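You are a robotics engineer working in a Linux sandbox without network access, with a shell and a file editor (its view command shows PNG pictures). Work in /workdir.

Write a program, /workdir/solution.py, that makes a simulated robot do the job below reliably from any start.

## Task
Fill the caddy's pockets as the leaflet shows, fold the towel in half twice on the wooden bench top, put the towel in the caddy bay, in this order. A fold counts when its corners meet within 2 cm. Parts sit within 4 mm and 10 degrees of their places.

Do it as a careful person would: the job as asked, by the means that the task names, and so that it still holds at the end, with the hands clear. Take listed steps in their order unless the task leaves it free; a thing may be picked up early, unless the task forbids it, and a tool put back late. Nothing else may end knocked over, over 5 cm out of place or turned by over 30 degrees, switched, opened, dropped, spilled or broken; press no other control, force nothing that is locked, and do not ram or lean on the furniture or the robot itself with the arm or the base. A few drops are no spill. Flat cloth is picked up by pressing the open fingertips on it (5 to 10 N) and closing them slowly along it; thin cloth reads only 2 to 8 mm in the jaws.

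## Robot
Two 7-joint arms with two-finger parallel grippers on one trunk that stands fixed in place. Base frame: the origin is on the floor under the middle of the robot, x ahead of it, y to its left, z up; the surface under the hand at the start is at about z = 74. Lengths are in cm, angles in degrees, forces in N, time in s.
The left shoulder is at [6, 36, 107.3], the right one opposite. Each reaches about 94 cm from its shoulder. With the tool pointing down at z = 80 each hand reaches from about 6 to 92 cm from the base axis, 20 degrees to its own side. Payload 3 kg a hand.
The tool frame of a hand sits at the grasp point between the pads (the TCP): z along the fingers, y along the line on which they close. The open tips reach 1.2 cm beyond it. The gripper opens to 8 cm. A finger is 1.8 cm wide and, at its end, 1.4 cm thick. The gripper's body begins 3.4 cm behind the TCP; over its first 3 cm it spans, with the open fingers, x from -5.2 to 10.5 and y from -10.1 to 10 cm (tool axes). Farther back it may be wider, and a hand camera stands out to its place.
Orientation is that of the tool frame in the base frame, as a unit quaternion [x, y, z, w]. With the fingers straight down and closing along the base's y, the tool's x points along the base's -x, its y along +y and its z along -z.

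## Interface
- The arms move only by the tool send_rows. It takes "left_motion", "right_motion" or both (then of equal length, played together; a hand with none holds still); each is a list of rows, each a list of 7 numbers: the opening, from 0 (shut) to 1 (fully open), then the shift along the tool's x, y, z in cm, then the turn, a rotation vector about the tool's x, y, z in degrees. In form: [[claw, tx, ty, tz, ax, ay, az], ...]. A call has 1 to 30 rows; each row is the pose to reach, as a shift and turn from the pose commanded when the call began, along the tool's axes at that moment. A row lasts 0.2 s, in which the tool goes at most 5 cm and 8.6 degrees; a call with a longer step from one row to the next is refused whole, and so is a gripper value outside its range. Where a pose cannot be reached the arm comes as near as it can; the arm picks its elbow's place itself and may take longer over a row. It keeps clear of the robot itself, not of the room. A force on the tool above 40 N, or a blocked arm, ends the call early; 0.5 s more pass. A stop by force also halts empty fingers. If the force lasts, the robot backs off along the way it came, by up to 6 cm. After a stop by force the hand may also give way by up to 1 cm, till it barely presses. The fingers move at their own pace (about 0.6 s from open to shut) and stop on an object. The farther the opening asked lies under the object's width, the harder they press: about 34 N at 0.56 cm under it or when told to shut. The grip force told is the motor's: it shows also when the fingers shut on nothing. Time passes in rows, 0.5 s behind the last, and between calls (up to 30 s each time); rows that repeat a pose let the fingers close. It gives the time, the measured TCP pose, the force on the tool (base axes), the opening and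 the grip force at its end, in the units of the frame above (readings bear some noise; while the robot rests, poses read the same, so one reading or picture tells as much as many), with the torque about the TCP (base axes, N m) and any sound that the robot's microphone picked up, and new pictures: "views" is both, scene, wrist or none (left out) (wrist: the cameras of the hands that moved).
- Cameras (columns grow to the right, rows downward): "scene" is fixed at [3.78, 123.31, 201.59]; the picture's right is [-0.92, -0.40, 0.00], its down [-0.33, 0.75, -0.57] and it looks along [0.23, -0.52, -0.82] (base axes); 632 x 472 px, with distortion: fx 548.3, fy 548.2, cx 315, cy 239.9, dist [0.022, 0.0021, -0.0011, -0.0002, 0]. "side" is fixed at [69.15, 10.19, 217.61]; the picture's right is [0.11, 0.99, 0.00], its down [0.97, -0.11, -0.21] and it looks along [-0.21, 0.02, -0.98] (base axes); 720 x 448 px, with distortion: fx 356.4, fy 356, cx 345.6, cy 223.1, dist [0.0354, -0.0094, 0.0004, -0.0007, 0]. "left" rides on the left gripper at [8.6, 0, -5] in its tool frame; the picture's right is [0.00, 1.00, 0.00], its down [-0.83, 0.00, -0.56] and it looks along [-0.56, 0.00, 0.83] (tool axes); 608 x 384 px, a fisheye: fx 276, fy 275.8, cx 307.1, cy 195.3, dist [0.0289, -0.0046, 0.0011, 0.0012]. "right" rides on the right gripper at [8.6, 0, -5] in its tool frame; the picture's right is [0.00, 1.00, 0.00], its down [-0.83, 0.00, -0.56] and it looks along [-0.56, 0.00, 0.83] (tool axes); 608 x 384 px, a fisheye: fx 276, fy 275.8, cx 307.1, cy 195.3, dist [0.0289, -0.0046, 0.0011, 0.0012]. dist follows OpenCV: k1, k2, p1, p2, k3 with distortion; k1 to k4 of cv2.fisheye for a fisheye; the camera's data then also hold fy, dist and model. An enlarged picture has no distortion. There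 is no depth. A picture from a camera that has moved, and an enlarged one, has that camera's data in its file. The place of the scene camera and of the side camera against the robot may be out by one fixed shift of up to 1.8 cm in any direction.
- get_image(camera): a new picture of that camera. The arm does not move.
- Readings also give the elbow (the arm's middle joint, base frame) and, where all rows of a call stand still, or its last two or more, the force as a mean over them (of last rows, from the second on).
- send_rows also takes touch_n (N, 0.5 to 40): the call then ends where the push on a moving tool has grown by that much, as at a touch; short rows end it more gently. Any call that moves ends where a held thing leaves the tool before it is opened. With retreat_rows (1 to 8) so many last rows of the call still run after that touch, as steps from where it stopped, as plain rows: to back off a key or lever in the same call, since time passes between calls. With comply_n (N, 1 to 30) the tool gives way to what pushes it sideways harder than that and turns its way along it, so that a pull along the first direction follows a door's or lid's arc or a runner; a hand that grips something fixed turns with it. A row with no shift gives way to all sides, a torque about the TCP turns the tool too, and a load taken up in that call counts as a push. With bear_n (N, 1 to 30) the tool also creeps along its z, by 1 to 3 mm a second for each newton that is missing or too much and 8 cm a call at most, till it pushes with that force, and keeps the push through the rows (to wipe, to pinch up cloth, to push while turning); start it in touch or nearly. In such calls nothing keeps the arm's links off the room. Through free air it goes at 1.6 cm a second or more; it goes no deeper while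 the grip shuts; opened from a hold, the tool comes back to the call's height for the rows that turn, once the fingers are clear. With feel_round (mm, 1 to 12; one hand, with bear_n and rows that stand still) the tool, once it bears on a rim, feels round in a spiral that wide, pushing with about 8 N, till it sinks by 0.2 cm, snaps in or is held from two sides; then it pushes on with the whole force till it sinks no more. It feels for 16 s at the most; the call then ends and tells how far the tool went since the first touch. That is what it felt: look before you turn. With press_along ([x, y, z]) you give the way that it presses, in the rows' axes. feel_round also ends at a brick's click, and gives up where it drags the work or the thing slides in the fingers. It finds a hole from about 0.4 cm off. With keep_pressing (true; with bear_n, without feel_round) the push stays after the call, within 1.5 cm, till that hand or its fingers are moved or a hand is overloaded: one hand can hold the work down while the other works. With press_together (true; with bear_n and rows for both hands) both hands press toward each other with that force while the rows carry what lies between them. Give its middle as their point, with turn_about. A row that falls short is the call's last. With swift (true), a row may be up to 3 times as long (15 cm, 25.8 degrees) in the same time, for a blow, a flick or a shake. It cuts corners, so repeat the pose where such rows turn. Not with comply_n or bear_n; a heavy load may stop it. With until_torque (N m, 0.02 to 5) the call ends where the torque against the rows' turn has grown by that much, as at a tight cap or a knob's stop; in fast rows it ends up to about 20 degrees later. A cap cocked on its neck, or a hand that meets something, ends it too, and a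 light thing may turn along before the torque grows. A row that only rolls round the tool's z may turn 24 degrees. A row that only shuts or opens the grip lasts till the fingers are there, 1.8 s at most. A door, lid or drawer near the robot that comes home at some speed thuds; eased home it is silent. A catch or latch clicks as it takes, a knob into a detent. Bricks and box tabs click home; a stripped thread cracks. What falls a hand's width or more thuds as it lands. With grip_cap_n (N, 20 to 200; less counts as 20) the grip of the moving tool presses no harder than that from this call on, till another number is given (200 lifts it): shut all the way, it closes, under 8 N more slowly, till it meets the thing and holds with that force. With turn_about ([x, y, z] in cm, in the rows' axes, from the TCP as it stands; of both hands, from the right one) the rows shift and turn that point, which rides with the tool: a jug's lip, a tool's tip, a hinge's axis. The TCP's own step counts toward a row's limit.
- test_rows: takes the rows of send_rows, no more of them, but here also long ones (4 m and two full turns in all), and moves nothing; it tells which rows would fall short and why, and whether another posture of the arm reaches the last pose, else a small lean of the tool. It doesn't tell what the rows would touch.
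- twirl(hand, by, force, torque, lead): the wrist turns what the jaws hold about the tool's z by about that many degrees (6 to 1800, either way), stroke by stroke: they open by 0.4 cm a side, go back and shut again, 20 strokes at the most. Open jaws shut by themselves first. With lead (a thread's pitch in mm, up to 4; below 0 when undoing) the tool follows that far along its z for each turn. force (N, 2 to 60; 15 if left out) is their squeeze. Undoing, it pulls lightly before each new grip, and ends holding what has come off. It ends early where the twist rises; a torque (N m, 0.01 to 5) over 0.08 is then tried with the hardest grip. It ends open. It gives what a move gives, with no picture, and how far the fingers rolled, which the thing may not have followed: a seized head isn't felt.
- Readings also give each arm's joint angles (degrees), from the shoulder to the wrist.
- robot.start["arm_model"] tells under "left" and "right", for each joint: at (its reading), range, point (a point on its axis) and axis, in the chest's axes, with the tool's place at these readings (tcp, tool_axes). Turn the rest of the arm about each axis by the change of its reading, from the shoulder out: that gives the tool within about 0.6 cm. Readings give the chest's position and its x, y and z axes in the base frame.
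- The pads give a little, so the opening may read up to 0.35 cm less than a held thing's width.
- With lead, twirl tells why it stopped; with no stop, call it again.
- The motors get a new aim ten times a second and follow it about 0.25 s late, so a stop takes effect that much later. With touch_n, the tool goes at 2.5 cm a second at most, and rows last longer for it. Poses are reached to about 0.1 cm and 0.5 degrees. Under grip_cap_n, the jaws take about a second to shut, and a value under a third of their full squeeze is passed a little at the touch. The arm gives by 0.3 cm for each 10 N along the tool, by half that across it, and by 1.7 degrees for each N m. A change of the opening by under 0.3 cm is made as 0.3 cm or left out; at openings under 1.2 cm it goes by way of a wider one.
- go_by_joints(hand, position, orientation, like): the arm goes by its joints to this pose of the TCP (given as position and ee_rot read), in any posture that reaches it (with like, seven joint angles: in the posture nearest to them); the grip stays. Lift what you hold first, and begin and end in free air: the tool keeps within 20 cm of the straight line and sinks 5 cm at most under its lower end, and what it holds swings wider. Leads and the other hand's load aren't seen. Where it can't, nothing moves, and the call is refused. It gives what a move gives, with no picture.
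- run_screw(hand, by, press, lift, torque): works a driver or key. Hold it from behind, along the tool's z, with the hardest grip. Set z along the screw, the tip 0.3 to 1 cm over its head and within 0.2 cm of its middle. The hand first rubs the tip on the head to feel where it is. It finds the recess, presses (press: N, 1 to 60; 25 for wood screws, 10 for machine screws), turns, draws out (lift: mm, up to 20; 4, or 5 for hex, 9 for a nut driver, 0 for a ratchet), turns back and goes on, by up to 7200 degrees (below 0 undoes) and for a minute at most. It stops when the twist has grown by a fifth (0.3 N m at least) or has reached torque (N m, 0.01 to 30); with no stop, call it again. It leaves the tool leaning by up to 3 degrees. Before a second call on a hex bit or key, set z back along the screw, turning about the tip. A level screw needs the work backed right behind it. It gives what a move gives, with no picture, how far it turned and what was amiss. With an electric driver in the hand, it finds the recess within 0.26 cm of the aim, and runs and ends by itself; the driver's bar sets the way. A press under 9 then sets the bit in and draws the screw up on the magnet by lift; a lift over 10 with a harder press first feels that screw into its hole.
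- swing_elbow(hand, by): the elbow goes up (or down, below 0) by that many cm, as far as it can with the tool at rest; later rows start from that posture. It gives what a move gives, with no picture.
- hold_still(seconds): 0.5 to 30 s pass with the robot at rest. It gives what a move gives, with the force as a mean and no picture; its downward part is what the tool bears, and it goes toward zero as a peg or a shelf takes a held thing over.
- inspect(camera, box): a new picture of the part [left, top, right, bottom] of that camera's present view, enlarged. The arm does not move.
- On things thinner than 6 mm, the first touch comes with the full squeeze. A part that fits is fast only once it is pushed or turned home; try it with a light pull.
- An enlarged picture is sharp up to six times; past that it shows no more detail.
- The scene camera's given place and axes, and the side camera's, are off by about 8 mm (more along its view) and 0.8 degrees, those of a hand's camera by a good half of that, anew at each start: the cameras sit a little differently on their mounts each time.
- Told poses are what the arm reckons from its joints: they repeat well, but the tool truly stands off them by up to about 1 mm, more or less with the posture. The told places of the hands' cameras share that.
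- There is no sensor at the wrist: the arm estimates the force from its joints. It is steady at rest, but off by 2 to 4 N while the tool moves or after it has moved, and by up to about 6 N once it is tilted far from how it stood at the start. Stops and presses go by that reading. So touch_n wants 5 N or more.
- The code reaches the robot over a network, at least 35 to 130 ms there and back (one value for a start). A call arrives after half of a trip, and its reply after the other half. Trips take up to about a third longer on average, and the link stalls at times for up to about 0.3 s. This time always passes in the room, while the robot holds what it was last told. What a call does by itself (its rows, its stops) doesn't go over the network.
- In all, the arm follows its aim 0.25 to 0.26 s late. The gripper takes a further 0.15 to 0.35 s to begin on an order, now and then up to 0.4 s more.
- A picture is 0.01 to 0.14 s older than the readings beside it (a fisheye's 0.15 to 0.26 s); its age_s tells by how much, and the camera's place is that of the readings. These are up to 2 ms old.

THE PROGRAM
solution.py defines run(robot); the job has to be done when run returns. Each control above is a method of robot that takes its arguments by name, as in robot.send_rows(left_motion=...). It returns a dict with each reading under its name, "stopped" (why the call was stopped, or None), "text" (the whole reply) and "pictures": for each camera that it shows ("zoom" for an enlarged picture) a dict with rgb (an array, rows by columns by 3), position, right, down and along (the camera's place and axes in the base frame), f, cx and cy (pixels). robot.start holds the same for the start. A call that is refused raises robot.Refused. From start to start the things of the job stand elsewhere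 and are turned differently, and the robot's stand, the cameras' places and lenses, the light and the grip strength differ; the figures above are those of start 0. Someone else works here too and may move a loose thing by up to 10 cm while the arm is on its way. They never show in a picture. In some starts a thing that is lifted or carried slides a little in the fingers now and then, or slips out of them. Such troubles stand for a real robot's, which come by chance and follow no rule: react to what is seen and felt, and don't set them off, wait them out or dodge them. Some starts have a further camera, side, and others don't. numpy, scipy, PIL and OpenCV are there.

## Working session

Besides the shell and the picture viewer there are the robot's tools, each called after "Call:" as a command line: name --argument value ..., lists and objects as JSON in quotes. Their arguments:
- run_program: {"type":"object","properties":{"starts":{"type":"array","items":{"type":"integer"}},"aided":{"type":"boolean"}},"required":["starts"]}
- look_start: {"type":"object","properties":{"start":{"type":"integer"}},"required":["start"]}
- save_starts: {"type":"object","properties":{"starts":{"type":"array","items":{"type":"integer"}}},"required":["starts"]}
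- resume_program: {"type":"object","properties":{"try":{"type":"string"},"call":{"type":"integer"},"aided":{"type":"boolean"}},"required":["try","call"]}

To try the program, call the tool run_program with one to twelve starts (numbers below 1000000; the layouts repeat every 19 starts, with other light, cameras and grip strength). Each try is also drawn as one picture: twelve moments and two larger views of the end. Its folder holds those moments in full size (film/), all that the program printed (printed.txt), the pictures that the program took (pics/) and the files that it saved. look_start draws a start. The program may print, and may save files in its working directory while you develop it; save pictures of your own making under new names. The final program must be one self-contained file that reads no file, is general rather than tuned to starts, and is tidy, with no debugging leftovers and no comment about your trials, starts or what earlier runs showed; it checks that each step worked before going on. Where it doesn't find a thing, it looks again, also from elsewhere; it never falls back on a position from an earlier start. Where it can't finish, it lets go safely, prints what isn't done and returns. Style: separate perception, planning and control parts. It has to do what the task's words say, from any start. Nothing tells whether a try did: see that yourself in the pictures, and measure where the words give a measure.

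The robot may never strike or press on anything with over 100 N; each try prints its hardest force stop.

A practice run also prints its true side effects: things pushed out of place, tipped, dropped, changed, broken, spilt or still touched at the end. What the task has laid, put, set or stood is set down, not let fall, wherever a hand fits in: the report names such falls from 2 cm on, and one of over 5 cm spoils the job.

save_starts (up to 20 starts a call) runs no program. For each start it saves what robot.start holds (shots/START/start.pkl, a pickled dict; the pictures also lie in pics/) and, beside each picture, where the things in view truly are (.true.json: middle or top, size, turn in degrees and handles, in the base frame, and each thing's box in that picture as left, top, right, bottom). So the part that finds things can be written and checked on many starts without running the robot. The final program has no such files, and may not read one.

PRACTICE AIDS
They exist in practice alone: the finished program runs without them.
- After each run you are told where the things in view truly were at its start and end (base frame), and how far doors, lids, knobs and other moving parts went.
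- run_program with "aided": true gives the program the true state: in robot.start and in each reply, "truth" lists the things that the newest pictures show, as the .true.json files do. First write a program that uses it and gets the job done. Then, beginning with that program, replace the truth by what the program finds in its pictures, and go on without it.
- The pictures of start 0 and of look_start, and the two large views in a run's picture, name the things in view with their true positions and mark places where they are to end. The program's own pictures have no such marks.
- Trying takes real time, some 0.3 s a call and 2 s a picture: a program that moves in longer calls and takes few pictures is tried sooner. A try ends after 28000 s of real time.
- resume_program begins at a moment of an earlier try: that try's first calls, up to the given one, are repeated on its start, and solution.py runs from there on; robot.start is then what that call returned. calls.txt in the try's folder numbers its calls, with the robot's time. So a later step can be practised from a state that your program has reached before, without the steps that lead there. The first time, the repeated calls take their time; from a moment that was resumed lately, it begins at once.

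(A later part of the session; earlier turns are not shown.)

```bash
cd /workdir && cat src/e_towel.py src/d_towel.py src/f_control.py
```

```text
# ======================================================================================
# Planning: poses and pinches for the towel
# ======================================================================================

TOWEL_LONG, TOWEL_SHORT = 39.2, 27.3
HOLD_YAW = {'left': -90.0, 'right': 90.0}       # jaws closing along x, cameras on the outer sides
WRIST_BACK, WRIST_ASIDE = 20.7, 8.8             # the wrist's middle, from the TCP
RIDGE = 4.8                                     # the opening from which a ridge is gathered


def at_height(point, height):
    return vec(*point[:2], TABLE + height)


def in_reach(hand, pose):
    x, y, z = pose.inv()(SHOULDERS[hand]) + WRIST_BACK * Z
    return 21.0 < np.hypot(np.hypot(x, y) - WRIST_ASIDE, z) < 71.0


def least_lean(hand, R, points, axis, most):
    """A tool's orientation, leaned about an axis by as little as brings some points within reach; or None."""
    turns = (turn(axis, angle) @ R for angle in sorted(range(-most, most + 1), key=abs))
    return next((R for R in turns if all(in_reach(hand, Pose(point, R)) for point in points)), None)


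def cloth_pose(hand, point, yaw=None, pitch=0.0, roll=0.0):
    """A downward tool at a point. It leans, and then stays back, as far as the arm's reach demands."""
    upright = turn(Y, roll) @ tool_turn(HOLD_YAW[hand] if yaw is None else yaw, pitch)
    for near in point - np.arange(0, 20, 0.5)[:, None] * X:
        R = least_lean(hand, upright, [near], np.cross(Z, near - SHOULDERS[hand]), 30)
        if R is not None:
            return Pose(near, R)
    return Pose(point, upright)


def abreast(x, y, height, span):
    """Poses of the hands side by side, the right one at y. Close together, they lean away from each other."""
    pitch = -np.clip(2 * (34 - span), 0, 25)
    return {hand: cloth_pose(hand, vec(x, y + span * (hand == 'left'), TABLE + height), pitch=pitch) for hand in HANDS}


def yaw_along(way, near):
    """The yaw, nearest to a given one, at which the jaws close along a direction."""
    return near + wrap(heading(way) - 90 - near, 180)


@dataclass(eq=False)
class Pinch:
    """One finger pins the cloth, the other sweeps its edge in from outside and presses it against the first."""
    hand: str
    edge: np.ndarray        # where the sweep meets the edge, at the height of what the cloth lies on
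    way: np.ndarray         # from the pinning finger toward the sweeping one
    yaw: float
    depth: float = 4.8
    margin: float = 1.0
    step: float = 0.2       # the pinning finger stands this much higher than the other
    travel: float = 1.0     # the sweeping finger's share of the closing

    @property
    def opening(self):
        return self.depth + self.margin

    def point(self, closed=0.0, lift=0.0):
        """Where the TCP is when the jaws have closed by this share."""
        return self.edge + self.way * ((0.5 + closed * (0.5 - self.travel)) * self.opening - self.depth) + (TIP + 0.1 + lift) * Z

    def turn(self):
        """The tool's orientation, or None where the arm doesn't get there with both fingers down."""
        R = tool_turn(self.yaw)
        R = least_lean(self.hand, R, [self.point(0), self.point(1), self.point(0, 5)], R[:, 1], 22)
        return None if R is None else turn(np.cross(Z, self.way), np.degrees(self.step / (self.opening + 1))) @ R

    def pose(self, closed=0.0, lift=0.0):
        return Pose(self.point(closed, lift), self.turn)

    def fits(self, relief):
        return (self.turn is not None and self.edge[0] > BENCH_EDGE + 1.5
                and relief.clearance(self.pose(lift=0.3)(hand_points(self.opening))) > 0.2)


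def ridge_pinch(hand, point, way, yaw):
    """Both fingers stand on the cloth and close evenly, raising a ridge through a point."""
    return Pinch(hand, point, way, yaw_along(way, yaw), depth=RIDGE / 2, margin=RIDGE / 2, step=0.0, travel=0.5)


def corner_pinch(hand, corner, relief, step=0.2):
    """The best pinch of a corner that keeps clear of all else, or None."""
    inside, pinches = corner.tip - 1.7 * corner.outward, []
    for yaw in middle_yaw(hand, corner.tip) + np.arange(-135, 136, 10):
        way = turn(Z, yaw) @ Y
        way = way * np.sign(way @ corner.outward)
        pinch = Pinch(hand, inside + way * (way @ (corner.tip - inside)), way, yaw, step=step)
        askew = angle_between(way, corner.outward)
        if askew < 50 and pinch.fits(relief):
            pinches.append((askew / 45 + angle_between(pinch.turn[:, 2], -Z) / 10 + abs(yaw - HOLD_YAW[hand]) / 120, pinch))
    return min(pinches, key=lambda rated: rated[0])[1] if pinches else None


@dataclass(eq=False)
class Edge:
    """The towel's long edge on the near side, by its two corners."""
    left: Corner
    right: Corner

    @property
    def along(self):
        return unit(self.left.tip - self.right.tip)

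    @property
    def flat_depth(self):
        """How far from this edge the towel lies flat, as its sides tell."""
        return min(self.left.straight[0], self.right.straight[1])

    def midline_pinches(self, relief):
        """Pinches of both ends of the towel's long midline, or None."""
        inward, pinches = np.cross(self.along, Z), []
        for hand, corner, way in (('left', self.left, -self.along), ('right', self.right, self.along)):
            choice = (ridge_pinch(hand, corner.tip + (TOWEL_SHORT / 2 - 0.45) * inward + inset * way, -inward, HOLD_YAW[hand])
                      for inset in (1.6, 2.4, 3.2))
            pinches.append(next((pinch for pinch in choice if pinch.fits(relief)), None))
        return pinches if all(pinches) else None


def near_edge(outline):
    """The towel's long edge, if it lies flat and faces the robot; else None."""
    for left, right in itertools.permutations(outline.corners, 2):
        if is_edge(left, right, TOWEL_LONG) and angle_between(left.tip - right.tip, Y) < 30:
            return Edge(left, right)
    return None


# ======================================================================================
# Perception: the towel
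# ======================================================================================

CELL_CM = 0.2
BENCH_GRID = np.stack(np.meshgrid(np.arange(24, 84, CELL_CM), np.arange(-20, 100, CELL_CM), [TABLE + 0.15],
                                  indexing='ij'), -1)[:, :, 0]


def round_brush(radius):
    return cv2.getStructuringElement(cv2.MORPH_ELLIPSE, (2 * int(radius / CELL_CM) + 1,) * 2)


def in_sight(view, solids, height):
    """The cells of BENCH_GRID that a view shows, with some solids (each given by its corners) in the way."""
    eye, hidden = view.pose.p, np.zeros(BENCH_GRID.shape[:2], np.uint8)
    for corners in solids:
        spots = eye + (corners - eye) * (BENCH_GRID[0, 0, 2] + height - eye[2]) / np.minimum(corners[:, 2:] - eye[2], -1)
        cells = np.int32(((spots - BENCH_GRID[0, 0])[:, 1::-1] / CELL_CM).round())
        cv2.fillConvexPoly(hidden, cv2.convexHull(cells), 1)
    return (sample(view.clear, view.project(BENCH_GRID + height * Z)) > 0.5) & (cv2.dilate(hidden, round_brush(0.2)) == 0)


def towel_mask(view, seen, height):
    """The cells of BENCH_GRID in which a view shows the towel: red cloth, and the pale stripes that adjoin it."""
    r, g, b = np.moveaxis(sample(view.rgb, view.project(BENCH_GRID + height * Z)) + 6, -1, 0)
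    red = np.uint8(seen & (r - g > 0.2 * r + 8) & (g - b < 0.21 * (r - g)) & (b - g < 0.4 * (r - g)))
    red = cv2.morphologyEx(red, cv2.MORPH_OPEN, round_brush(0.4))
    pale = seen & (r * b > 0.96 * g * g) & (r > 1.06 * g) & (g - b < 0.14 * r) & (r > 70)
    cloth = cv2.morphologyEx(red | pale & cv2.dilate(red, round_brush(1.0)), cv2.MORPH_OPEN, round_brush(0.2))
    return cv2.morphologyEx(cloth, cv2.MORPH_CLOSE, round_brush(0.8)) > 0


def find_towel(views, caddy, height=0.0):
    """The towel's outline. From two sides, its raised parts count where they stand."""
    walls = [caddy(solid.corners) for solid in CADDY_BODY[1:]]
    seen = np.array([in_sight(view, walls, height) for view in views])
    masks = np.array([towel_mask(view, cells, height) for view, cells in zip(views, seen)])
    return Outline(ndimage.binary_fill_holes(largest_patch(masks.any(0) & (masks | ~seen).all(0))), seen.any(0))


@dataclass(eq=False)
class Corner:
    """A convex corner of the towel's outline."""
    tip: np.ndarray
    sides: np.ndarray       # the directions in which the outline leaves the tip: clockwise, anticlockwise
    straight: np.ndarray    # how far the outline runs straight along each of them

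    @property
    def angle(self):
        return angle_between(*self.sides)

    @property
    def outward(self):
        return -unit(self.sides.sum(0))

    @property
    def doubt(self):
        """Near 0 for what looks like a true corner of the cloth, lying flat."""
        return max(self.angle - 92, (88 - self.angle) / 3, 0) / 15 + np.maximum(7 - self.straight, 0).sum() / 6

    def __repr__(self): return f'({self.tip[0]:.1f},{self.tip[1]:.1f} a{self.angle:.0f} s{self.straight[0]:.0f}/{self.straight[1]:.0f})'  # DEV


class Outline:
    """The towel's outline on the bench: points at even spacing, anticlockwise."""

    def __init__(self, mask, seen):
        self.mask, self.area = mask, mask.sum() * CELL_CM ** 2
        self.points, self.corners = np.zeros((0, 3)), []
        if self.area < 10:
            return
        ring = max(cv2.findContours(np.uint8(mask), cv2.RETR_EXTERNAL, cv2.CHAIN_APPROX_NONE)[0], key=len)[:, 0]
        ring = ndimage.gaussian_filter1d(BENCH_GRID[ring[:, 1], ring[:, 0]], 1.0, axis=0, mode='wrap')
        ring = ring if np.cross(ring, np.roll(ring, -1, 0))[:, 2].sum() > 0 else ring[::-1]
        along = np.r_[0, np.cumsum(np.linalg.norm(np.roll(ring, -1, 0) - ring, axis=1))]
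        self.points = np.stack([np.interp(np.arange(0, along[-1], CELL_CM), along[:-1], axis, period=along[-1])
                                for axis in ring.T], -1)
        span = int(3.0 / CELL_CM)
        back, ahead = (unit(np.roll(self.points, shift, 0) - self.points) for shift in (span, -span))
        bend = np.degrees(np.arctan2(np.cross(ahead, back)[:, 2], -(ahead * back).sum(1)))
        peaks = (bend > 40) & (bend == ndimage.maximum_filter1d(bend, 2 * span, mode='wrap'))
        cells = (self.points - BENCH_GRID[0, 0])[:, 1::-1] / CELL_CM
        peaks &= sample(cv2.erode(np.float32(seen), round_brush(0.6), borderValue=0), cells) > 0.5
        self.corners = [self._corner(index) for index in np.flatnonzero(peaks)]

    def _corner(self, index):
        ring = np.roll(self.points, -index, 0)
        runs = [ring[:len(ring) // 2:-1], ring[:len(ring) // 2]]
        lines = [fit_line(run[int(0.8 / CELL_CM):int(5.0 / CELL_CM)]) for run in runs]
        (start, way), (other_start, other_way) = lines
        tip = start + way * np.cross(other_start - start, other_way)[2] / (np.cross(way, other_way)[2] + 1e-9)
        tip = tip if np.linalg.norm(tip - ring[0]) < 0.9 else ring[0]
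        return Corner(tip, np.array([way, other_way]), np.array([straight_length(run) for run in runs]))

    def nearest(self, point, within):
        """The corner nearest to a point, or None."""
        near = [corner for corner in self.corners if np.linalg.norm((corner.tip - point)[:2]) < within]
        return min(near, key=lambda corner: np.linalg.norm(corner.tip - point), default=None)

    def inner_points(self):
        """Points well inside the outline, the innermost first."""
        depth = ndimage.distance_transform_edt(self.mask)[::5, ::5].ravel() * CELL_CM
        return BENCH_GRID[::5, ::5].reshape(-1, 3)[np.argsort(-depth)[:(depth > 2).sum()]]

    def extent(self, way):
        """How far the outline reaches back and forth along a direction."""
        return np.percentile(self.points @ way, (4, 96))


class Sheet:
    """The rectangle that the folded towel fills; its first side is the one nearest to a given direction."""

    def __init__(self, outline, near):
        angle = cv2.minAreaRect(np.float32(outline.points[:, :2]))[2]
        self.along = turn(Z, heading(near) + wrap(angle - heading(near), 90)) @ X
        self.across = np.cross(self.along, Z)
        axes = np.array([self.along, self.across])
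        extents = np.array([outline.extent(way) for way in axes])
        self.middle, self.size = extents.mean(1) @ axes + outline.points[0, 2] * Z, np.ptp(extents, axis=1)
        self.notches = np.array([np.linalg.norm(outline.points - self.spot(*corner), axis=1).min()
                                 for corner in itertools.product((-1, 1), repeat=2)])

    def spot(self, along, across):
        """A point on the sheet; -1 and 1 stand for its edges."""
        return self.middle + (along * self.size[0] * self.along + across * self.size[1] * self.across) / 2

    def __repr__(self): return f'sheet {self.middle[:2]} h{heading(self.along):.0f} size {self.size} notch {self.notches}'  # DEV


def is_edge(first, second, length):
    """Do two corners, in anticlockwise order, bound a flat and straight edge of this length?"""
    chord = second.tip - first.tip
    return (abs(np.linalg.norm(chord) - length) < 1.5 and max(first.doubt, second.doubt) < 0.8
            and max(angle_between(first.sides[1], chord), angle_between(second.sides[0], -chord)) < 12)


def fit_line(points):
    """A point on the line that fits some points best, and its direction from the first toward the last."""
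    way = np.linalg.svd(points - points.mean(0), full_matrices=False)[2][0]
    return points.mean(0), way * np.sign(way @ (points[-1] - points[0]))


def straight_length(run):
    """How far a run of points keeps close to its chord."""
    for end in range(10, len(run), 3):
        chord = run[end] - run[3]
        if abs(np.cross(run[3:end] - run[3], unit(chord))[:, 2]).max() > 0.35 + 0.02 * np.linalg.norm(chord):
            return np.linalg.norm(run[end - 3] - run[0])
    return np.linalg.norm(run[-1] - run[0])


# ======================================================================================
# Control: the arms and their cameras
# ======================================================================================

HANDS = ('left', 'right')


class Stuck(Exception):
    """A step of the job cannot be done."""


@dataclass
class Step:
    """A corner of a hand's path. What is left out stays as it is."""
    pose: Pose = None
    opening: float = None
    rows: int = 1           # at least so many rows are taken to get there


class Arms:
    """The robot's controls, in terms of poses in the base frame."""

    def __init__(self, robot):
        self.robot, self.reply = robot, robot.start
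        self.openings = {hand: min(self.width(hand), OPEN) for hand in HANDS}
        self.mounts = {hand: Mount() for hand in HANDS}
        self.reach = {}

    def pose(self, hand):
        return Pose(self.reply[f'{hand}_position'], Rotation.from_quat(self.reply[f'{hand}_ee_rot']).as_matrix())

    def width(self, hand):
        return self.reply[f'{hand}_width']

    def force(self, hand):
        return vec(*self.reply.get(f'{hand}_mean force', self.reply[f'{hand}_wrist_force']))

    def _rows(self, hand, poses, openings):
        start, spin, rows = self.pose(hand).inv(), np.zeros(3), []
        for pose, opening in zip(poses, openings):
            short_way = rotvec(start.R @ pose.R)
            spin = min((short_way, short_way - 360 * unit(short_way)), key=lambda way: np.linalg.norm(way - spin))
            rows.append([float(value) for value in (np.clip(opening / OPEN, 0, 1), *(start @ pose).p, *spin)])
        return rows

    def follow(self, paths, speed=4.5, spin=7.5, **options):
        """Lead one or both hands through their steps together. Tells whether they got to the end.

        speed (cm) and spin (degrees) limit each row; the options are those of send_rows.
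        """
        poses, openings = {h: [self.pose(h)] for h in paths}, {h: [self.openings[h]] for h in paths}
        for steps in zip(*paths.values()):
            ends = {h: step.pose or poses[h][-1] for h, step in zip(paths, steps)}
            count = int(np.ceil(max([step.rows for step in steps]
                                    + [np.linalg.norm(ends[h].p - poses[h][-1].p) / speed for h in paths]
                                    + [turn_between(h, poses[h][-1], ends[h]) / spin for h in paths])))
            for hand, step in zip(paths, steps):
                poses[hand] += steps_between(hand, poses[hand][-1], ends[hand], count)
                last = openings[hand][-1]
                openings[hand] += list(np.linspace(last, last if step.opening is None else step.opening, count + 1)[1:])
        total = len(next(iter(poses.values()))) - 1
        for rows in np.array_split(np.arange(1, total + 1), (total + 29) // 30):
            part = slice(rows[0], rows[-1] + 1)
            motions = {f'{h}_motion': self._rows(h, poses[h][part], openings[h][part]) for h in paths}
            try:
                self.reply = self.robot.send_rows(**motions, **options)
            except self.robot.Refused:
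                LOG('REFUSED', __import__('sys').exc_info()[1])  # DEV
                return False
            self.openings.update({h: openings[h][rows[-1]] for h in paths})
            gaps = [self.pose(h).gap(poses[h][rows[-1]]) for h in paths]
            if VERBOSE or self.reply['stopped']: LOG('  ', self.reply['time_s'], (self.reply['stopped'] or '')[:60], *[f'{h[0]} {self.pose(h).p} F{self.force(h)} w{self.width(h)}' for h in paths], np.round(gaps, 2).tolist())  # DEV
            if self.reply['stopped'] or any(gap[0] > (3.0 if 'bear_n' in options else 0.8) or gap[1] > 4 for gap in gaps):
                if not self.reply['stopped']: LOG('   SHORT', np.round(gaps, 2).tolist(), [poses[h][rows[-1]] for h in paths], self.reply['text'][:200].replace('\n', ' | '))  # DEV
                return False
        return True

    def go(self, hand, *poses, opening=None, **options):
        return self.follow({hand: [Step(pose, opening) for pose in poses]}, **options)

    def go_by_joints(self, hand, pose):
        """Go to a pose in whatever posture reaches it. Tells whether the hand got there."""
        try:
            self.reply = self.robot.go_by_joints(hand=hand, position=pose.p.tolist(),
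                                                 orientation=Rotation.from_matrix(pose.R).as_quat().tolist())
        except self.robot.Refused:
            return False
        return self.pose(hand).gap(pose)[0] < 1.0

    def set_jaws(self, hand, opening):
        """Open or shut the jaws where the hand is, and return the width that they come to."""
        self.follow({hand: [Step(opening=opening)]})
        return self.width(hand)

    def can_reach(self, hand, pose):
        """Does the arm get to a pose by way of a point above it?"""
        key = (hand, *(pose.p / 3).round(), *(pose.R.ravel() * 6).round())
        if key not in self.reach:
            start = self.pose(hand)
            above = Pose((*pose.p[:2], max(pose.p[2], TABLE + 14)), pose.R)
            poses = steps_between(hand, start, above, 2 + int(turn_between(hand, start, above) / 45)) + [pose]
            try:
                answer = self.robot.test_rows(**{f'{hand}_motion': self._rows(hand, poses, [OPEN] * len(poses))})
                self.reach[key] = 'every row is in reach' in answer['text']
            except self.robot.Refused:
                self.reach[key] = False
            if not self.reach[key]: LOG('   out of reach', pose, 'from', start, len(poses), answer['text'][:330].replace('\n', ' | '))  # DEV
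        return self.reach[key]

    def _view(self, hand, picture):
        return View(picture, self.mounts[hand], self.pose(hand), self.width(hand))

    def look(self, hand):
        reply = self.robot.get_image(camera=hand)
        self.truth = reply.get('truth')  # DEV
        return self._view(hand, reply['pictures'][hand])

    def look_closer(self, hand, view, points):
        """An enlarged picture of some points in the hand camera's present view."""
        uv, (rows, cols) = view.project(points), view.raw.shape[:2]
        middle, half = (uv.min(0) + uv.max(0)) / 2, max(np.ptp(uv, axis=0).max() / 2 + 15, 50)
        box = np.clip([*(middle - half), *(middle + half)], 0, [cols - 1, rows - 1] * 2)
        return self._view(hand, self.robot.inspect(camera=hand, box=[int(edge) for edge in box])['pictures']['zoom'])
```

```bash
cd /workdir && cat r_t1.py r_x.py lg.py mk.sh crop.py mont.py; grep -n "DEV" src/a_head.py | head -70
```

```text
def quick_scene(arms):
    k = Kitting(arms); arms.go('left', PARKING['left'])
    first, caddy = k.sight_caddy(); middle = caddy((0, -20, 2))
    views = [first] + [k.view_from(middle + offset, *angles) for offset, *angles in (((0, 0, 0), -60, 40, 32), ((0, -2, 0), 90, 48, 32), ((11, -1, 0), 130, 15, 27))]
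    scene = Scene(calibrate(views, caddy)); scene.leaflet = find_leaflet(views, scene.caddy)
    f = Cloth(arms, scene); f.prepare(); arms.wall = f.wall
    pickle.dump((scene.caddy.p, scene.caddy.R, scene.leaflet and scene.leaflet.p, scene.bare, scene.clutter, f.wall, {h: (m.error, m.gain) for h, m in arms.mounts.items()}), open('state.pkl', 'wb'))
    return f
def restore(arms, run):
    p, R, leaf, bare, clutter, wall, mounts = pickle.load(open(f'/workdir/runs/{run}/state.pkl', 'rb'))
    scene = Scene(Pose(p, R), leaflet=None if leaf is None else Pose(leaf), bare=bare, clutter=clutter)
    for h, (e, g) in mounts.items(): arms.mounts[h].error, arms.mounts[h].gain = e, g
    f = Cloth(arms, scene); f.note_caddy(scene.caddy); arms.wall = f.wall
    return f
def variant():
    n = int(open('/workdir/variant.txt').read()); open('/workdir/variant.txt', 'w').write(str(n + 1)); return n
def run(robot):
    arms = Arms(robot); cloth = quick_scene(arms); cloth.cap = 480
    s, f = Spreading(cloth), Folding(cloth)
    n = int(os.getcwd().split('start')[-1]) if 'start' in os.getcwd() else int(robot.start['left_position'][0] * 100)
    s.trail_yaw = (-70, -12)[n % 2]; LOG('trail yaw', s.trail_yaw, os.getcwd())
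    try:
        for i in range(3):
            pinches = s.run(); LOG('SPREAD', arms.reply['time_s']); cloth.cap += 100
            ok = f.fold_lengthwise(pinches); cloth.put_down()
            if ok: break
        strip = f.measure(22, Y, 0.15)
        ok = f.fold_across(strip); cloth.put_down()
        packet = f.measure(30, X, 0.5)
        cloth.check_caddy()
        ok = ok and f.stow(packet); cloth.put_down()
        f.measure(-10, X, 1.1)
    except Stuck as e: LOG('STUCK', e)
    except Exception: LOG(__import__('traceback').format_exc())
import sys,re
run=sys.argv[1]; mode=sys.argv[2]
for s in sys.argv[3:]:
    print('\n==',s,end=' ')
    on=mode!='f'
    for l in open(f'runs/{run}_start{s}/log.txt'):
        l=re.sub(r'^\[\d+\] ','',l.rstrip()).replace('np.float64','').replace(', ',',')
        l=re.sub(r' +',' ',l).replace('[ ','[').replace(' ]',']')
        if l.startswith('SPREAD'): on=True
        if mode=='s' and l.startswith('SPREAD'): print(l); break
        if not on or l.startswith('prepared'): continue
        if l.startswith('#'):
            if mode=='a': print(l[:260])
            else: print(l.split()[0],end=' ')
        elif l.startswith('sweep'): print(re.sub(r' lean [0-3] ',' ',re.sub(r'\[(\d+)\.\d* (\d+)\.\d*\]',r'\1,\2',l[6:])).replace('left','L').replace('right','R').replace('yaw ','y'),end=' ')
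        elif l.startswith('stretched'): m=re.findall(r'\(([\d.]+),',l); print('SPAN',m[-1] if m else '',end=' ')
        elif l.startswith('round'): print('\n '+l[6:].replace('None False','-'),end=' ')
        elif l.startswith(('put','choice','trail')): print(l[:70],end=' ')
        else: print('\n  '+l[:250],end=' ')
cat r_t1.py r_x.py > r_run.py; python build.py r_run.py; echo 0 > variant.txt
import sys, cv2, numpy as np, glob
# crop.py run[,run..] idx[,idx..] cols [x0 y0 x1 y1 zoom]
sel=[]
for r in sys.argv[1].split(','):
    fs=sorted(glob.glob(f'runs/{r if "_" in r else r+"_start0"}/pics/*_left.png')); sel+=[fs[int(i)] for i in sys.argv[2].split(',')]
cols=int(sys.argv[3]); x0,y0,x1,y1=[int(v) for v in sys.argv[4:8]] or (150,70,500,300); z=float(sys.argv[8]) if len(sys.argv)>8 else 1.3
ims=[cv2.resize(cv2.imread(f)[y0:y1,x0:x1],None,fx=z,fy=z,interpolation=cv2.INTER_CUBIC) for f in sel]
while len(ims)%cols: ims.append(ims[0]*0)
cv2.imwrite('v/m.png',np.vstack([np.hstack(ims[i:i+cols]) for i in range(0,len(ims),cols)]))
import sys,glob
from PIL import Image, ImageDraw
def mont(files,out,n=3,w=600,rot=0,label=True):
    ims=[]
    for f in files:
        im=Image.open(f).convert('RGB') if isinstance(f,str) else Image.fromarray(f)
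        if rot: im=im.rotate(rot,expand=True)
        im=im.resize((w,int(im.height*w/im.width)),Image.LANCZOS)
        if label and isinstance(f,str): ImageDraw.Draw(im).text((3,3),f.split('/')[-1][:-4],fill=(255,0,255),font_size=16)
        ims.append(im)
    h=max(i.height for i in ims); m=(len(ims)+n-1)//n
    M=Image.new('RGB',(w*min(n,len(ims)),h*m))
    for i,im in enumerate(ims): M.paste(im,((i%n)*w,(i//n)*h))
    M.save(out,quality=90)
if __name__=='__main__':
    mont(sys.argv[5:],sys.argv[1],int(sys.argv[2]),int(sys.argv[3]),int(sys.argv[4]))
15:import pickle, time, os  # DEV
16:np.set_printoptions(precision=2, suppress=True, linewidth=200)  # DEV
17:cv2.setNumThreads(1)  # DEV
18:T0 = time.time()  # DEV
19:def LOG(*a):  # DEV
20:    with open('log.txt', 'a') as f: print(f'[{time.time() - T0:.0f}]', *a, file=f)  # DEV
73:    def __repr__(self): return f'<{self.p} yaw {heading(self.R[:, 0]):.1f} z {self.R[:, 2]}>'  # DEV
91:VERBOSE = False  # DEV
92:def TRUE(arms, part):  # DEV
93:    names = {'servo': 'spare servo', 'motor': 'spare motor', 'cell': 'purple cell'}  # DEV
94:    c = part.pose((part.kind.corners.min(0) + part.kind.corners.max(0)) / 2)  # DEV
95:    T = [t for t in getattr(arms, 'truth', None) or [] if t['name'] == names.get(part.kind.name, part.kind.name)]  # DEV
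96:    t = min(T, key=lambda t: np.linalg.norm(c - t['centre']), default=None)  # DEV
97:    return f"| err {c - t['centre']} T{part.tilt:.1f}/{t['tilt']} y{wrap(heading(part.pose.R[:, 0]) - t['yaw']):.1f}" if t else ''  # DEV
98:SHOWN = []  # DEV
99:def TOWEL(arms):  # DEV
100:    t = [t for t in getattr(arms, 'truth', None) or [] if t['name'] == 'towel']  # DEV
101:    return np.array(t[0]['own_corners']) if t else None  # DEV
102:def SHOW(arms, view=None, o=None):  # DEV
103:    if view is None: view = arms.look('left')  # DEV
104:    C = TOWEL(arms); k = 1.0  # DEV
105:    im = np.clip(sample(view.rgb, view.project(BENCH_GRID)), 0, 255).astype(np.uint8)  # DEV
106:    px = lambda p: (int(round((p[1] + 20) / CELL_CM)), int(round((p[0] - 24) / CELL_CM)))  # DEV
107:    for p in o.points if o else []: im[min(px(p)[1], 299), min(px(p)[0], 599)] = (0, 255, 255)  # DEV
108:    for c in o.corners if o else []: cv2.putText(im, f'{c.doubt:.1f}', px(c.tip + 2 * c.outward), 0, .35, (0, 0, 0), 1)  # DEV
109:    for i, c in enumerate(C if C is not None else []): cv2.putText(im, str(i + 1), px(c + (1, -.8, 0)), 0, .4, (0, 200, 0) if c[2] < 76 else (0, 0, 255), 1)  # DEV
110:    y0 = int((getattr(arms, 'wall', 23) + 10) / CELL_CM); im = im[:250, y0:y0 + 320].copy(); n = len(SHOWN); SHOWN.append(n)  # DEV
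111:    cv2.putText(im, str(n), (3, 14), 0, .5, (255, 0, 255), 2); cv2.imwrite(f'o{n:02d}.png', im[..., ::-1])  # DEV
112:    LOG(f'#{n}', arms.reply['time_s'], None if C is None else C.tolist(), f'area {o.area:.0f} {o.corners}' if o else '')  # DEV
113:def MARK(arms, tag, *more):  # DEV
114:    if tag[0].islower(): arms.look('left')  # DEV
115:    C = TOWEL(arms)  # DEV
116:    if C is None: return LOG('@', tag, 'unseen')  # DEV
117:    d = lambda i, j: round(float(np.linalg.norm(C[i] - C[j])), 1)  # DEV
118:    LOG('@', tag, f'pairs {d(0, 1)} {d(2, 3)} max {max(d(i, j) for i in range(4) for j in range(i))}', C.tolist(), *more)  # DEV
119:def REL(arms, tag):  # DEV
120:    C = TOWEL(arms)  # DEV
121:    if C is None: return LOG('@', tag, 'unseen')  # DEV
122:    d = lambda i, j: round(float(np.linalg.norm(C[i] - C[j])), 1)  # DEV
123:    LOG('@', tag, f'| pairs {d(0, 1)} {d(2, 3)} max {max(d(i, j) for i in range(4) for j in range(i))}', C[0, :2].round(1).tolist(), (C - C[0] * (1, 1, 0) - (0, 0, 74)).round(1).tolist())  # DEV
```

```bash
cd /workdir && python lg.py 090 s 39 40 41 43 52 38 47
```

```text
== 39 trail yaw -12 /workdir/runs/090_start39 #0 
 50.1 - #1 
   58.5 stopped in row 11 (left hand): the force on the tool passed l [45.49 40.68 75.34] F[0.6 -1.4 1.4] w1.38 [[1.15,0.14]] L 42,39 y-65 w0.26 #2 #3 R 33,25 y116 w0.32 SPAN 37.2 #4 choice [] #5 
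 127.5 - #6 
   SHORT [[4.22,0.39]] [<[35.88 37.06 76.85] yaw 92.2 z [0.03 0. -1.]>] time_s: 131.7 | left_position: [35.91,37.1,81.07] | left_ee_rot: [0.692,0.722,0.008,0.009] | left_wrist_force: [-0.5,-3.2,0.7] | left_moment: [0.21,0.0,0.15] | left_width: 5.79 | l L 49,37 y-90 w0.13 #7 #8 #9 R 39,26 y42 w0.22 SPAN 31.7 put down left #10 
 201.9 - #11 L 45,62 y-147 w0.51 #12 #13 R 32,24 y126 w0.26 SPAN 35.1 #14 choice [((37.0,50.7 a91 s26/9),1.4)] #15 L 37,50 y-95 w0.26 SPAN 31.3 put down left #16 
 301.1 - #17 L 36,25 y-60 w0.7 #18 #19 #20 R 37,26 y63 w0.58 SPAN 33.1 #21 choice [((43.7,64.0 a98 s9/28),0.8)] #22 L 43,63 y-144 w0.67 SPAN 35.6 
   SHORT [[12.25,0.27],[11.91,0.5]] [<[28.5 62.54 89.] yaw 90.0 z [0. -0. -1.]>,<[28.5 27.93 89.] yaw -90.0 z [0. 0. -1.]>] time_s: 377.4 | left_position: [29.22,62.63,101.23] | left_ee_rot: [0.708,0.707,-0.001,-0.002] | left_wrist_force: [0.3,-3.0,1.7 put down left #23 
 401.4 - #24 L 40,44 y-57 w0.38 #25 #26 
   SHORT [[7.31,32.81]] [<[33.86 31.9 89.45] yaw -163.2 z [0. 0. -1.]>] time_s: 430.6 | left_position: [44.17,56.1,83.96] | left_ee_rot: [0.105,0.994,0.0,0.002] | left_wrist_force: [0.8,-0.1,-1.5] | left_moment: [-0.02,0.14,-0.04] | left_width: 0.35 |  #27 
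   SHORT [[8.99,38.78]] [<[32.87 34.52 89.45] yaw -171.6 z [0. 0. -1.]>] time_s: 438.4 | left_position: [44.72,58.59,84.04] | left_ee_rot: [0.105,0.994,0.0,0.002] | left_wrist_force: [-1.1,-1.8,0.0] | left_moment: [0.23,-0.01,0.16] | left_width: 0.35 | #28 
   SHORT [[17.76,43.3]] [<[33.22 37.18 89.45] yaw -141.2 z [0. 0. -1.]>] time_s: 443.2 | left_position: [45.29,61.05,84.01] | left_ee_rot: [0.103,0.995,0.002,-0.003] | left_wrist_force: [0.2,-1.5,-0.3] | left_moment: [0.15,0.26,0.03] | left_width: 0.35 #29 
   SHORT [[19.88,28.3]] [<[34.11 39.25 89.45] yaw -121.7 z [0.01 0.03 -1.]>] time_s: 446.7 | left_position: [45.78,63.48,83.97] | left_ee_rot: [0.104,0.995,-0.001,0.0] | left_wrist_force: [0.0,-1.9,0.3] | left_moment: [0.19,0.15,0.02] | left_width: 0.3 put down left #30 
 467.8 - #31 L 44,39 y-35 w0.67 #32 put down left 
  STUCK time cap 
== 40 trail yaw -70 /workdir/runs/090_start40 #0 
 50.9 - #1 L 62,41 y-115 w0.42 #2 #3 R 49,26 y65 w0.44 SPAN 33.8 #4 choice [((37.6,60.5 a90 s16/30),0.4)] #5 L 37,60 y-112 w0.32 SPAN 35.4 #6 
 145.0 - #7 L 52,25 y-63 w0.66 #8 #9 #10 #11 #12 #13 #14 R 43,27 y10 w0.31 SPAN 45.3 #15 choice [] #16 
 233.5 - #17 L 43,52 y-106 w0.32 #18 #19 #20 R 44,27 y39 w0.24 SPAN 32.6 #21 choice [] #22 
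 303.5 - #23 L 33,67 y-131 w0.27 #24 #25 #26 R 32,24 y147 w0.2 SPAN 33.8 #27 choice [((34.4,62.1 a91 s25/38),1.1)] #28 L 34,61 y-128 w0.27 SPAN 40.9 #29 
 400.7 - #30 L 38,34 y-83 w0.19 #31 #32 #33 #34 #35 #36 #37 #38 R 45,27 y178 w0.19 SPAN 45.4 #39 choice [((64.1,67.4 a81 s7/26),1.7),((39.7,56.6 a98 s26/13),0.7)] #40 L 39,56 y-108 w0.27 SPAN 34.8 
  STUCK time cap 
== 41 trail yaw -12 /workdir/runs/090_start41 #0 
 49.4 - #1 L 42,27 y-64 w0.26 #2 #3 #4 #5 #6 R 33,25 y146 w0.23 SPAN 41.0 #7 choice [] #8 
 126.2 - #9 
   133.3 stopped in row 6 (left hand): the force on the tool passed i l [38.47 38.35 75.38] F[0.4 0. 1.5] w5.08 [[2.75,0.88]] L 36,38 y-86 w0.19 #10 #11 #12 #13 #14 R 45,25 y77 w0.41 SPAN 40.3 #15 choice [((39.0,53.5 a96 s19/18),1.1)] #16 L 39,53 y-112 w0.24 SPAN 31.6 put down left #17 
 227.0 - #18 L 48,61 y-19 w0.46 #19 #20 #21 #22 R 51,25 y83 w0.31 SPAN 38.3 #23 choice [((38.9,59.0 a88 s20/36),0.3)] #24 L 39,58 y-115 w0.22 SPAN 38.5 #25 
 324.4 - #26 L 60,25 y-111 w0.67 #27 #28 #29 #30 put down left #31 
 376.4 - #32 L 56,63 y-52 w0.34 #33 #34 #35 #36 #37 R 38,28 y23 w0.62 SPAN 38.9 #38 choice [] #39 
 453.9 - #40 L 58,26 y-121 w0.82 #41 #42 #43 #44 #45 #46 R 39,27 y2 w0.22 SPAN 36.3 
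  STUCK time cap 
== 43 trail yaw -12 /workdir/runs/090_start43 #0 
 50.2 - #1 L 39,29 y-31 w0.24 #2 #3 #4 #5 R 54,28 y53 lean 6 w0.48 SPAN 34.0 #6 choice [((36.1,60.4 a92 s22/32),0.4)] #7 L 36,60 y-122 w0.2 SPAN 40.8 #8 
 150.3 - #9 L 45,29 y-70 w0.37 #10 #11 #12 #13 #14 #15 R 32,28 y168 w0.88 SPAN 40.0 #16 choice [((43.7,52.2 a93 s16/5),2.1)] #17 L 43,52 y-107 w0.27 SPAN 25.5 put down left #18 
 250.9 - #19 L 49,59 y-41 w0.2 #20 #21 #22 #23 #24 #25 R 35,32 y26 w0.31 SPAN 35.4 #26 choice [((32.8,61.7 a98 s26/37),1.8)] #27 L 33,61 y-127 w0.24 SPAN 41.8 #28 
 354.4 - #29 
   361.8 stopped in row 6 (left hand): the force on the tool passed i l [43.35 38.88 75.33] F[-2.2 -1.2 1.9] w4.05 [[2.52,0.22]] L 41,38 y-77 w0.2 #30 #31 #32 #33 #34 #35 #36 #37 R 41,27 y171 w0.37 SPAN 43.4 #38 choice [] #39 
 439.9 - #40 L 58,26 y-121 w0.44 #41 #42 #43 #44 #45 put down left 
  STUCK time cap 
== 52 trail yaw -70 /workdir/runs/090_start52 #0 
 49.3 - #1 L 44,26 y-64 w0.28 #2 #3 R 32,7 y8 w0.28 SPAN 43.0 #4 choice [((40.4,44.5 a93 s23/10),0.8)] #5 L 40,44 y-96 w0.28 SPAN 34.3 #6 
 148.1 - #7 L 61,51 y-55 w0.2 #8 #9 #10 #11 #12 R 44,16 y54 w0.31 SPAN 37.7 #13 choice [((36.0,48.1 a109 s9/35),1.6)] #14 
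   215.3 stopped in row 6 (left hand): the force on the tool passed i l [38.22 46.88 75.29] F[-1.3 1.1 3.3] w4.76 [[2.58,0.43]] L 36,47 y-118 w0.25 SPAN 36.2 #15 
 243.8 - #16 L 40,48 y-111 w0.25 #17 #18 #19 #20 R 45,16 y63 w0.87 SPAN 37.2 #21 choice [] #22 
 313.8 - #23 L 59,54 y-51 w0.28 #24 #25 #26 R 33,10 y179 w0.2 SPAN 39.4 #27 choice [] #28 
 385.1 - #29 L 40,27 y-84 w0.28 #30 #31 #32 #33 #34 #35 put down left #36 
 441.2 - #37 L 53,50 y-53 w0.31 #38 #39 #40 #41 #42 #43 put down left 
  STUCK time cap 
== 38 trail yaw -70 /workdir/runs/090_start38 #0 
 49.7 - #1 L 40,30 y-60 w0.24 #2 #3 #4 R 48,25 y75 w0.45 SPAN 38.3 #5 choice [((38.7,56.4 a89 s21/25),0.2)] #6 L 38,56 y-118 w0.21 SPAN 35.2 #7 
 144.8 - #8 L 58,26 y-112 w0.38 #9 #10 #11 R 35,27 y135 w0.32 SPAN 37.4 #12 choice [((47.3,67.8 a91 s12/26),1.6)] #13 
 220.7 - #14 
   229.0 stopped in row 6 (left hand): the force on the tool passed i l [38.44 38.92 75.32] F[-1. 0.1 2.1] w4.09 [[2.51,0.48]] L 36,38 y-76 w0.32 #15 #16 #17 #18 #19 #20 R 43,26 y138 w0.32 SPAN 40.0 #21 choice [((36.3,54.1 a88 s21/12),0.3)] #22 L 36,53 y-100 w0.32 SPAN 35.1 #23 
 328.4 - #24 L 35,25 y-39 w0.24 #25 #26 #27 #28 #29 #30 #31 #32 R 44,27 y9 w0.45 SPAN 45.0 #33 choice [((39.4,54.4 a96 s24/8),0.9)] #34 L 39,54 y-101 w0.24 SPAN 33.4 #35 
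 437.0 ((35.2,67.3 a89 s25/38),(33.6,28.1 a95 s38/25)) True SPREAD 437.0

== 47 trail yaw -12 /workdir/runs/090_start47 #0 
 47.8 - #1 L 54,40 y-125 w0.61 #2 #3 #4 put down left #5 
 101.3 - #6 L 36,58 y-94 w0.31 #7 #8 #9 #10 #11 #12 #13 put down left #14 
 158.4 - #15 L 40,48 y-69 w0.27 #16 #17 #18 R 46,36 y61 lean 14 w0.54 SPAN 36.7 
   206.6 stopped in row 9 (left hand): the arm was blocked (arm near l [28.56 73.01 91.64] F[-0.4 -0.7 -1.3] w0.27 r [28.5 37.25 91.93] F[0.1 2.4 -1.7] w0.54 [[2.64,0.67],[2.93,0.36]] put down left #19 
 230.7 - #20 L 57,49 y-155 w0.14 #21 #22 #23 #24 #25 #26 #27 #28 #29 put down left #30 
 299.7 - #31 L 41,61 y-84 w0.27 #32 #33 #34 #35 #36 R 33,35 y108 w0.27 SPAN 41.9 #37 choice [((39.5,64.7 a91 s2/11),1.7)] #38 L 39,65 y-118 w0.31 SPAN 33.2 #39 
 396.4 ((35.6,77.6 a95 s23/38),(28.9,38.2 a91 s35/22)) True SPREAD 396.4
```

```bash
cd /workdir && ls runs/090_start39/ && python mont.py v/m.png 8 240 0 runs/090_start39/o*.png
```

```text
calls.txt
film
film.png
log.txt
o00.png
o01.png
o02.png
o03.png
o04.png
o05.png
o06.png
o07.png
o08.png
o09.png
o10.png
o11.png
o12.png
o13.png
o14.png
o15.png
o16.png
o17.png
o18.png
o19.png
o20.png
o21.png
o22.png
o23.png
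o24.png
o25.png
o26.png
o27.png
o28.png
o29.png
o30.png
o31.png
o32.png
pics
printed.txt
solution.py
state.pkl
```

```bash
cd /workdir && f(){ s=$1; shift; for i in "$@"; do printf "runs/090_start$s/o%02d.png " $i; done; }; python mont.py v/m.png 8 240 0 $(f 40 4 6 15 16 21 22 27 29) $(f 41 7 8 15 23 25 38 39 39) $(f 43 6 8 16 26 28 38 39 39) $(f 52 4 6 13 15 21 22 27 28) $(f 38 5 7 12 13 21 23 33 35) $(f 39 4 5 10 14 16 21 23 30)
```

```text
(no output)
```

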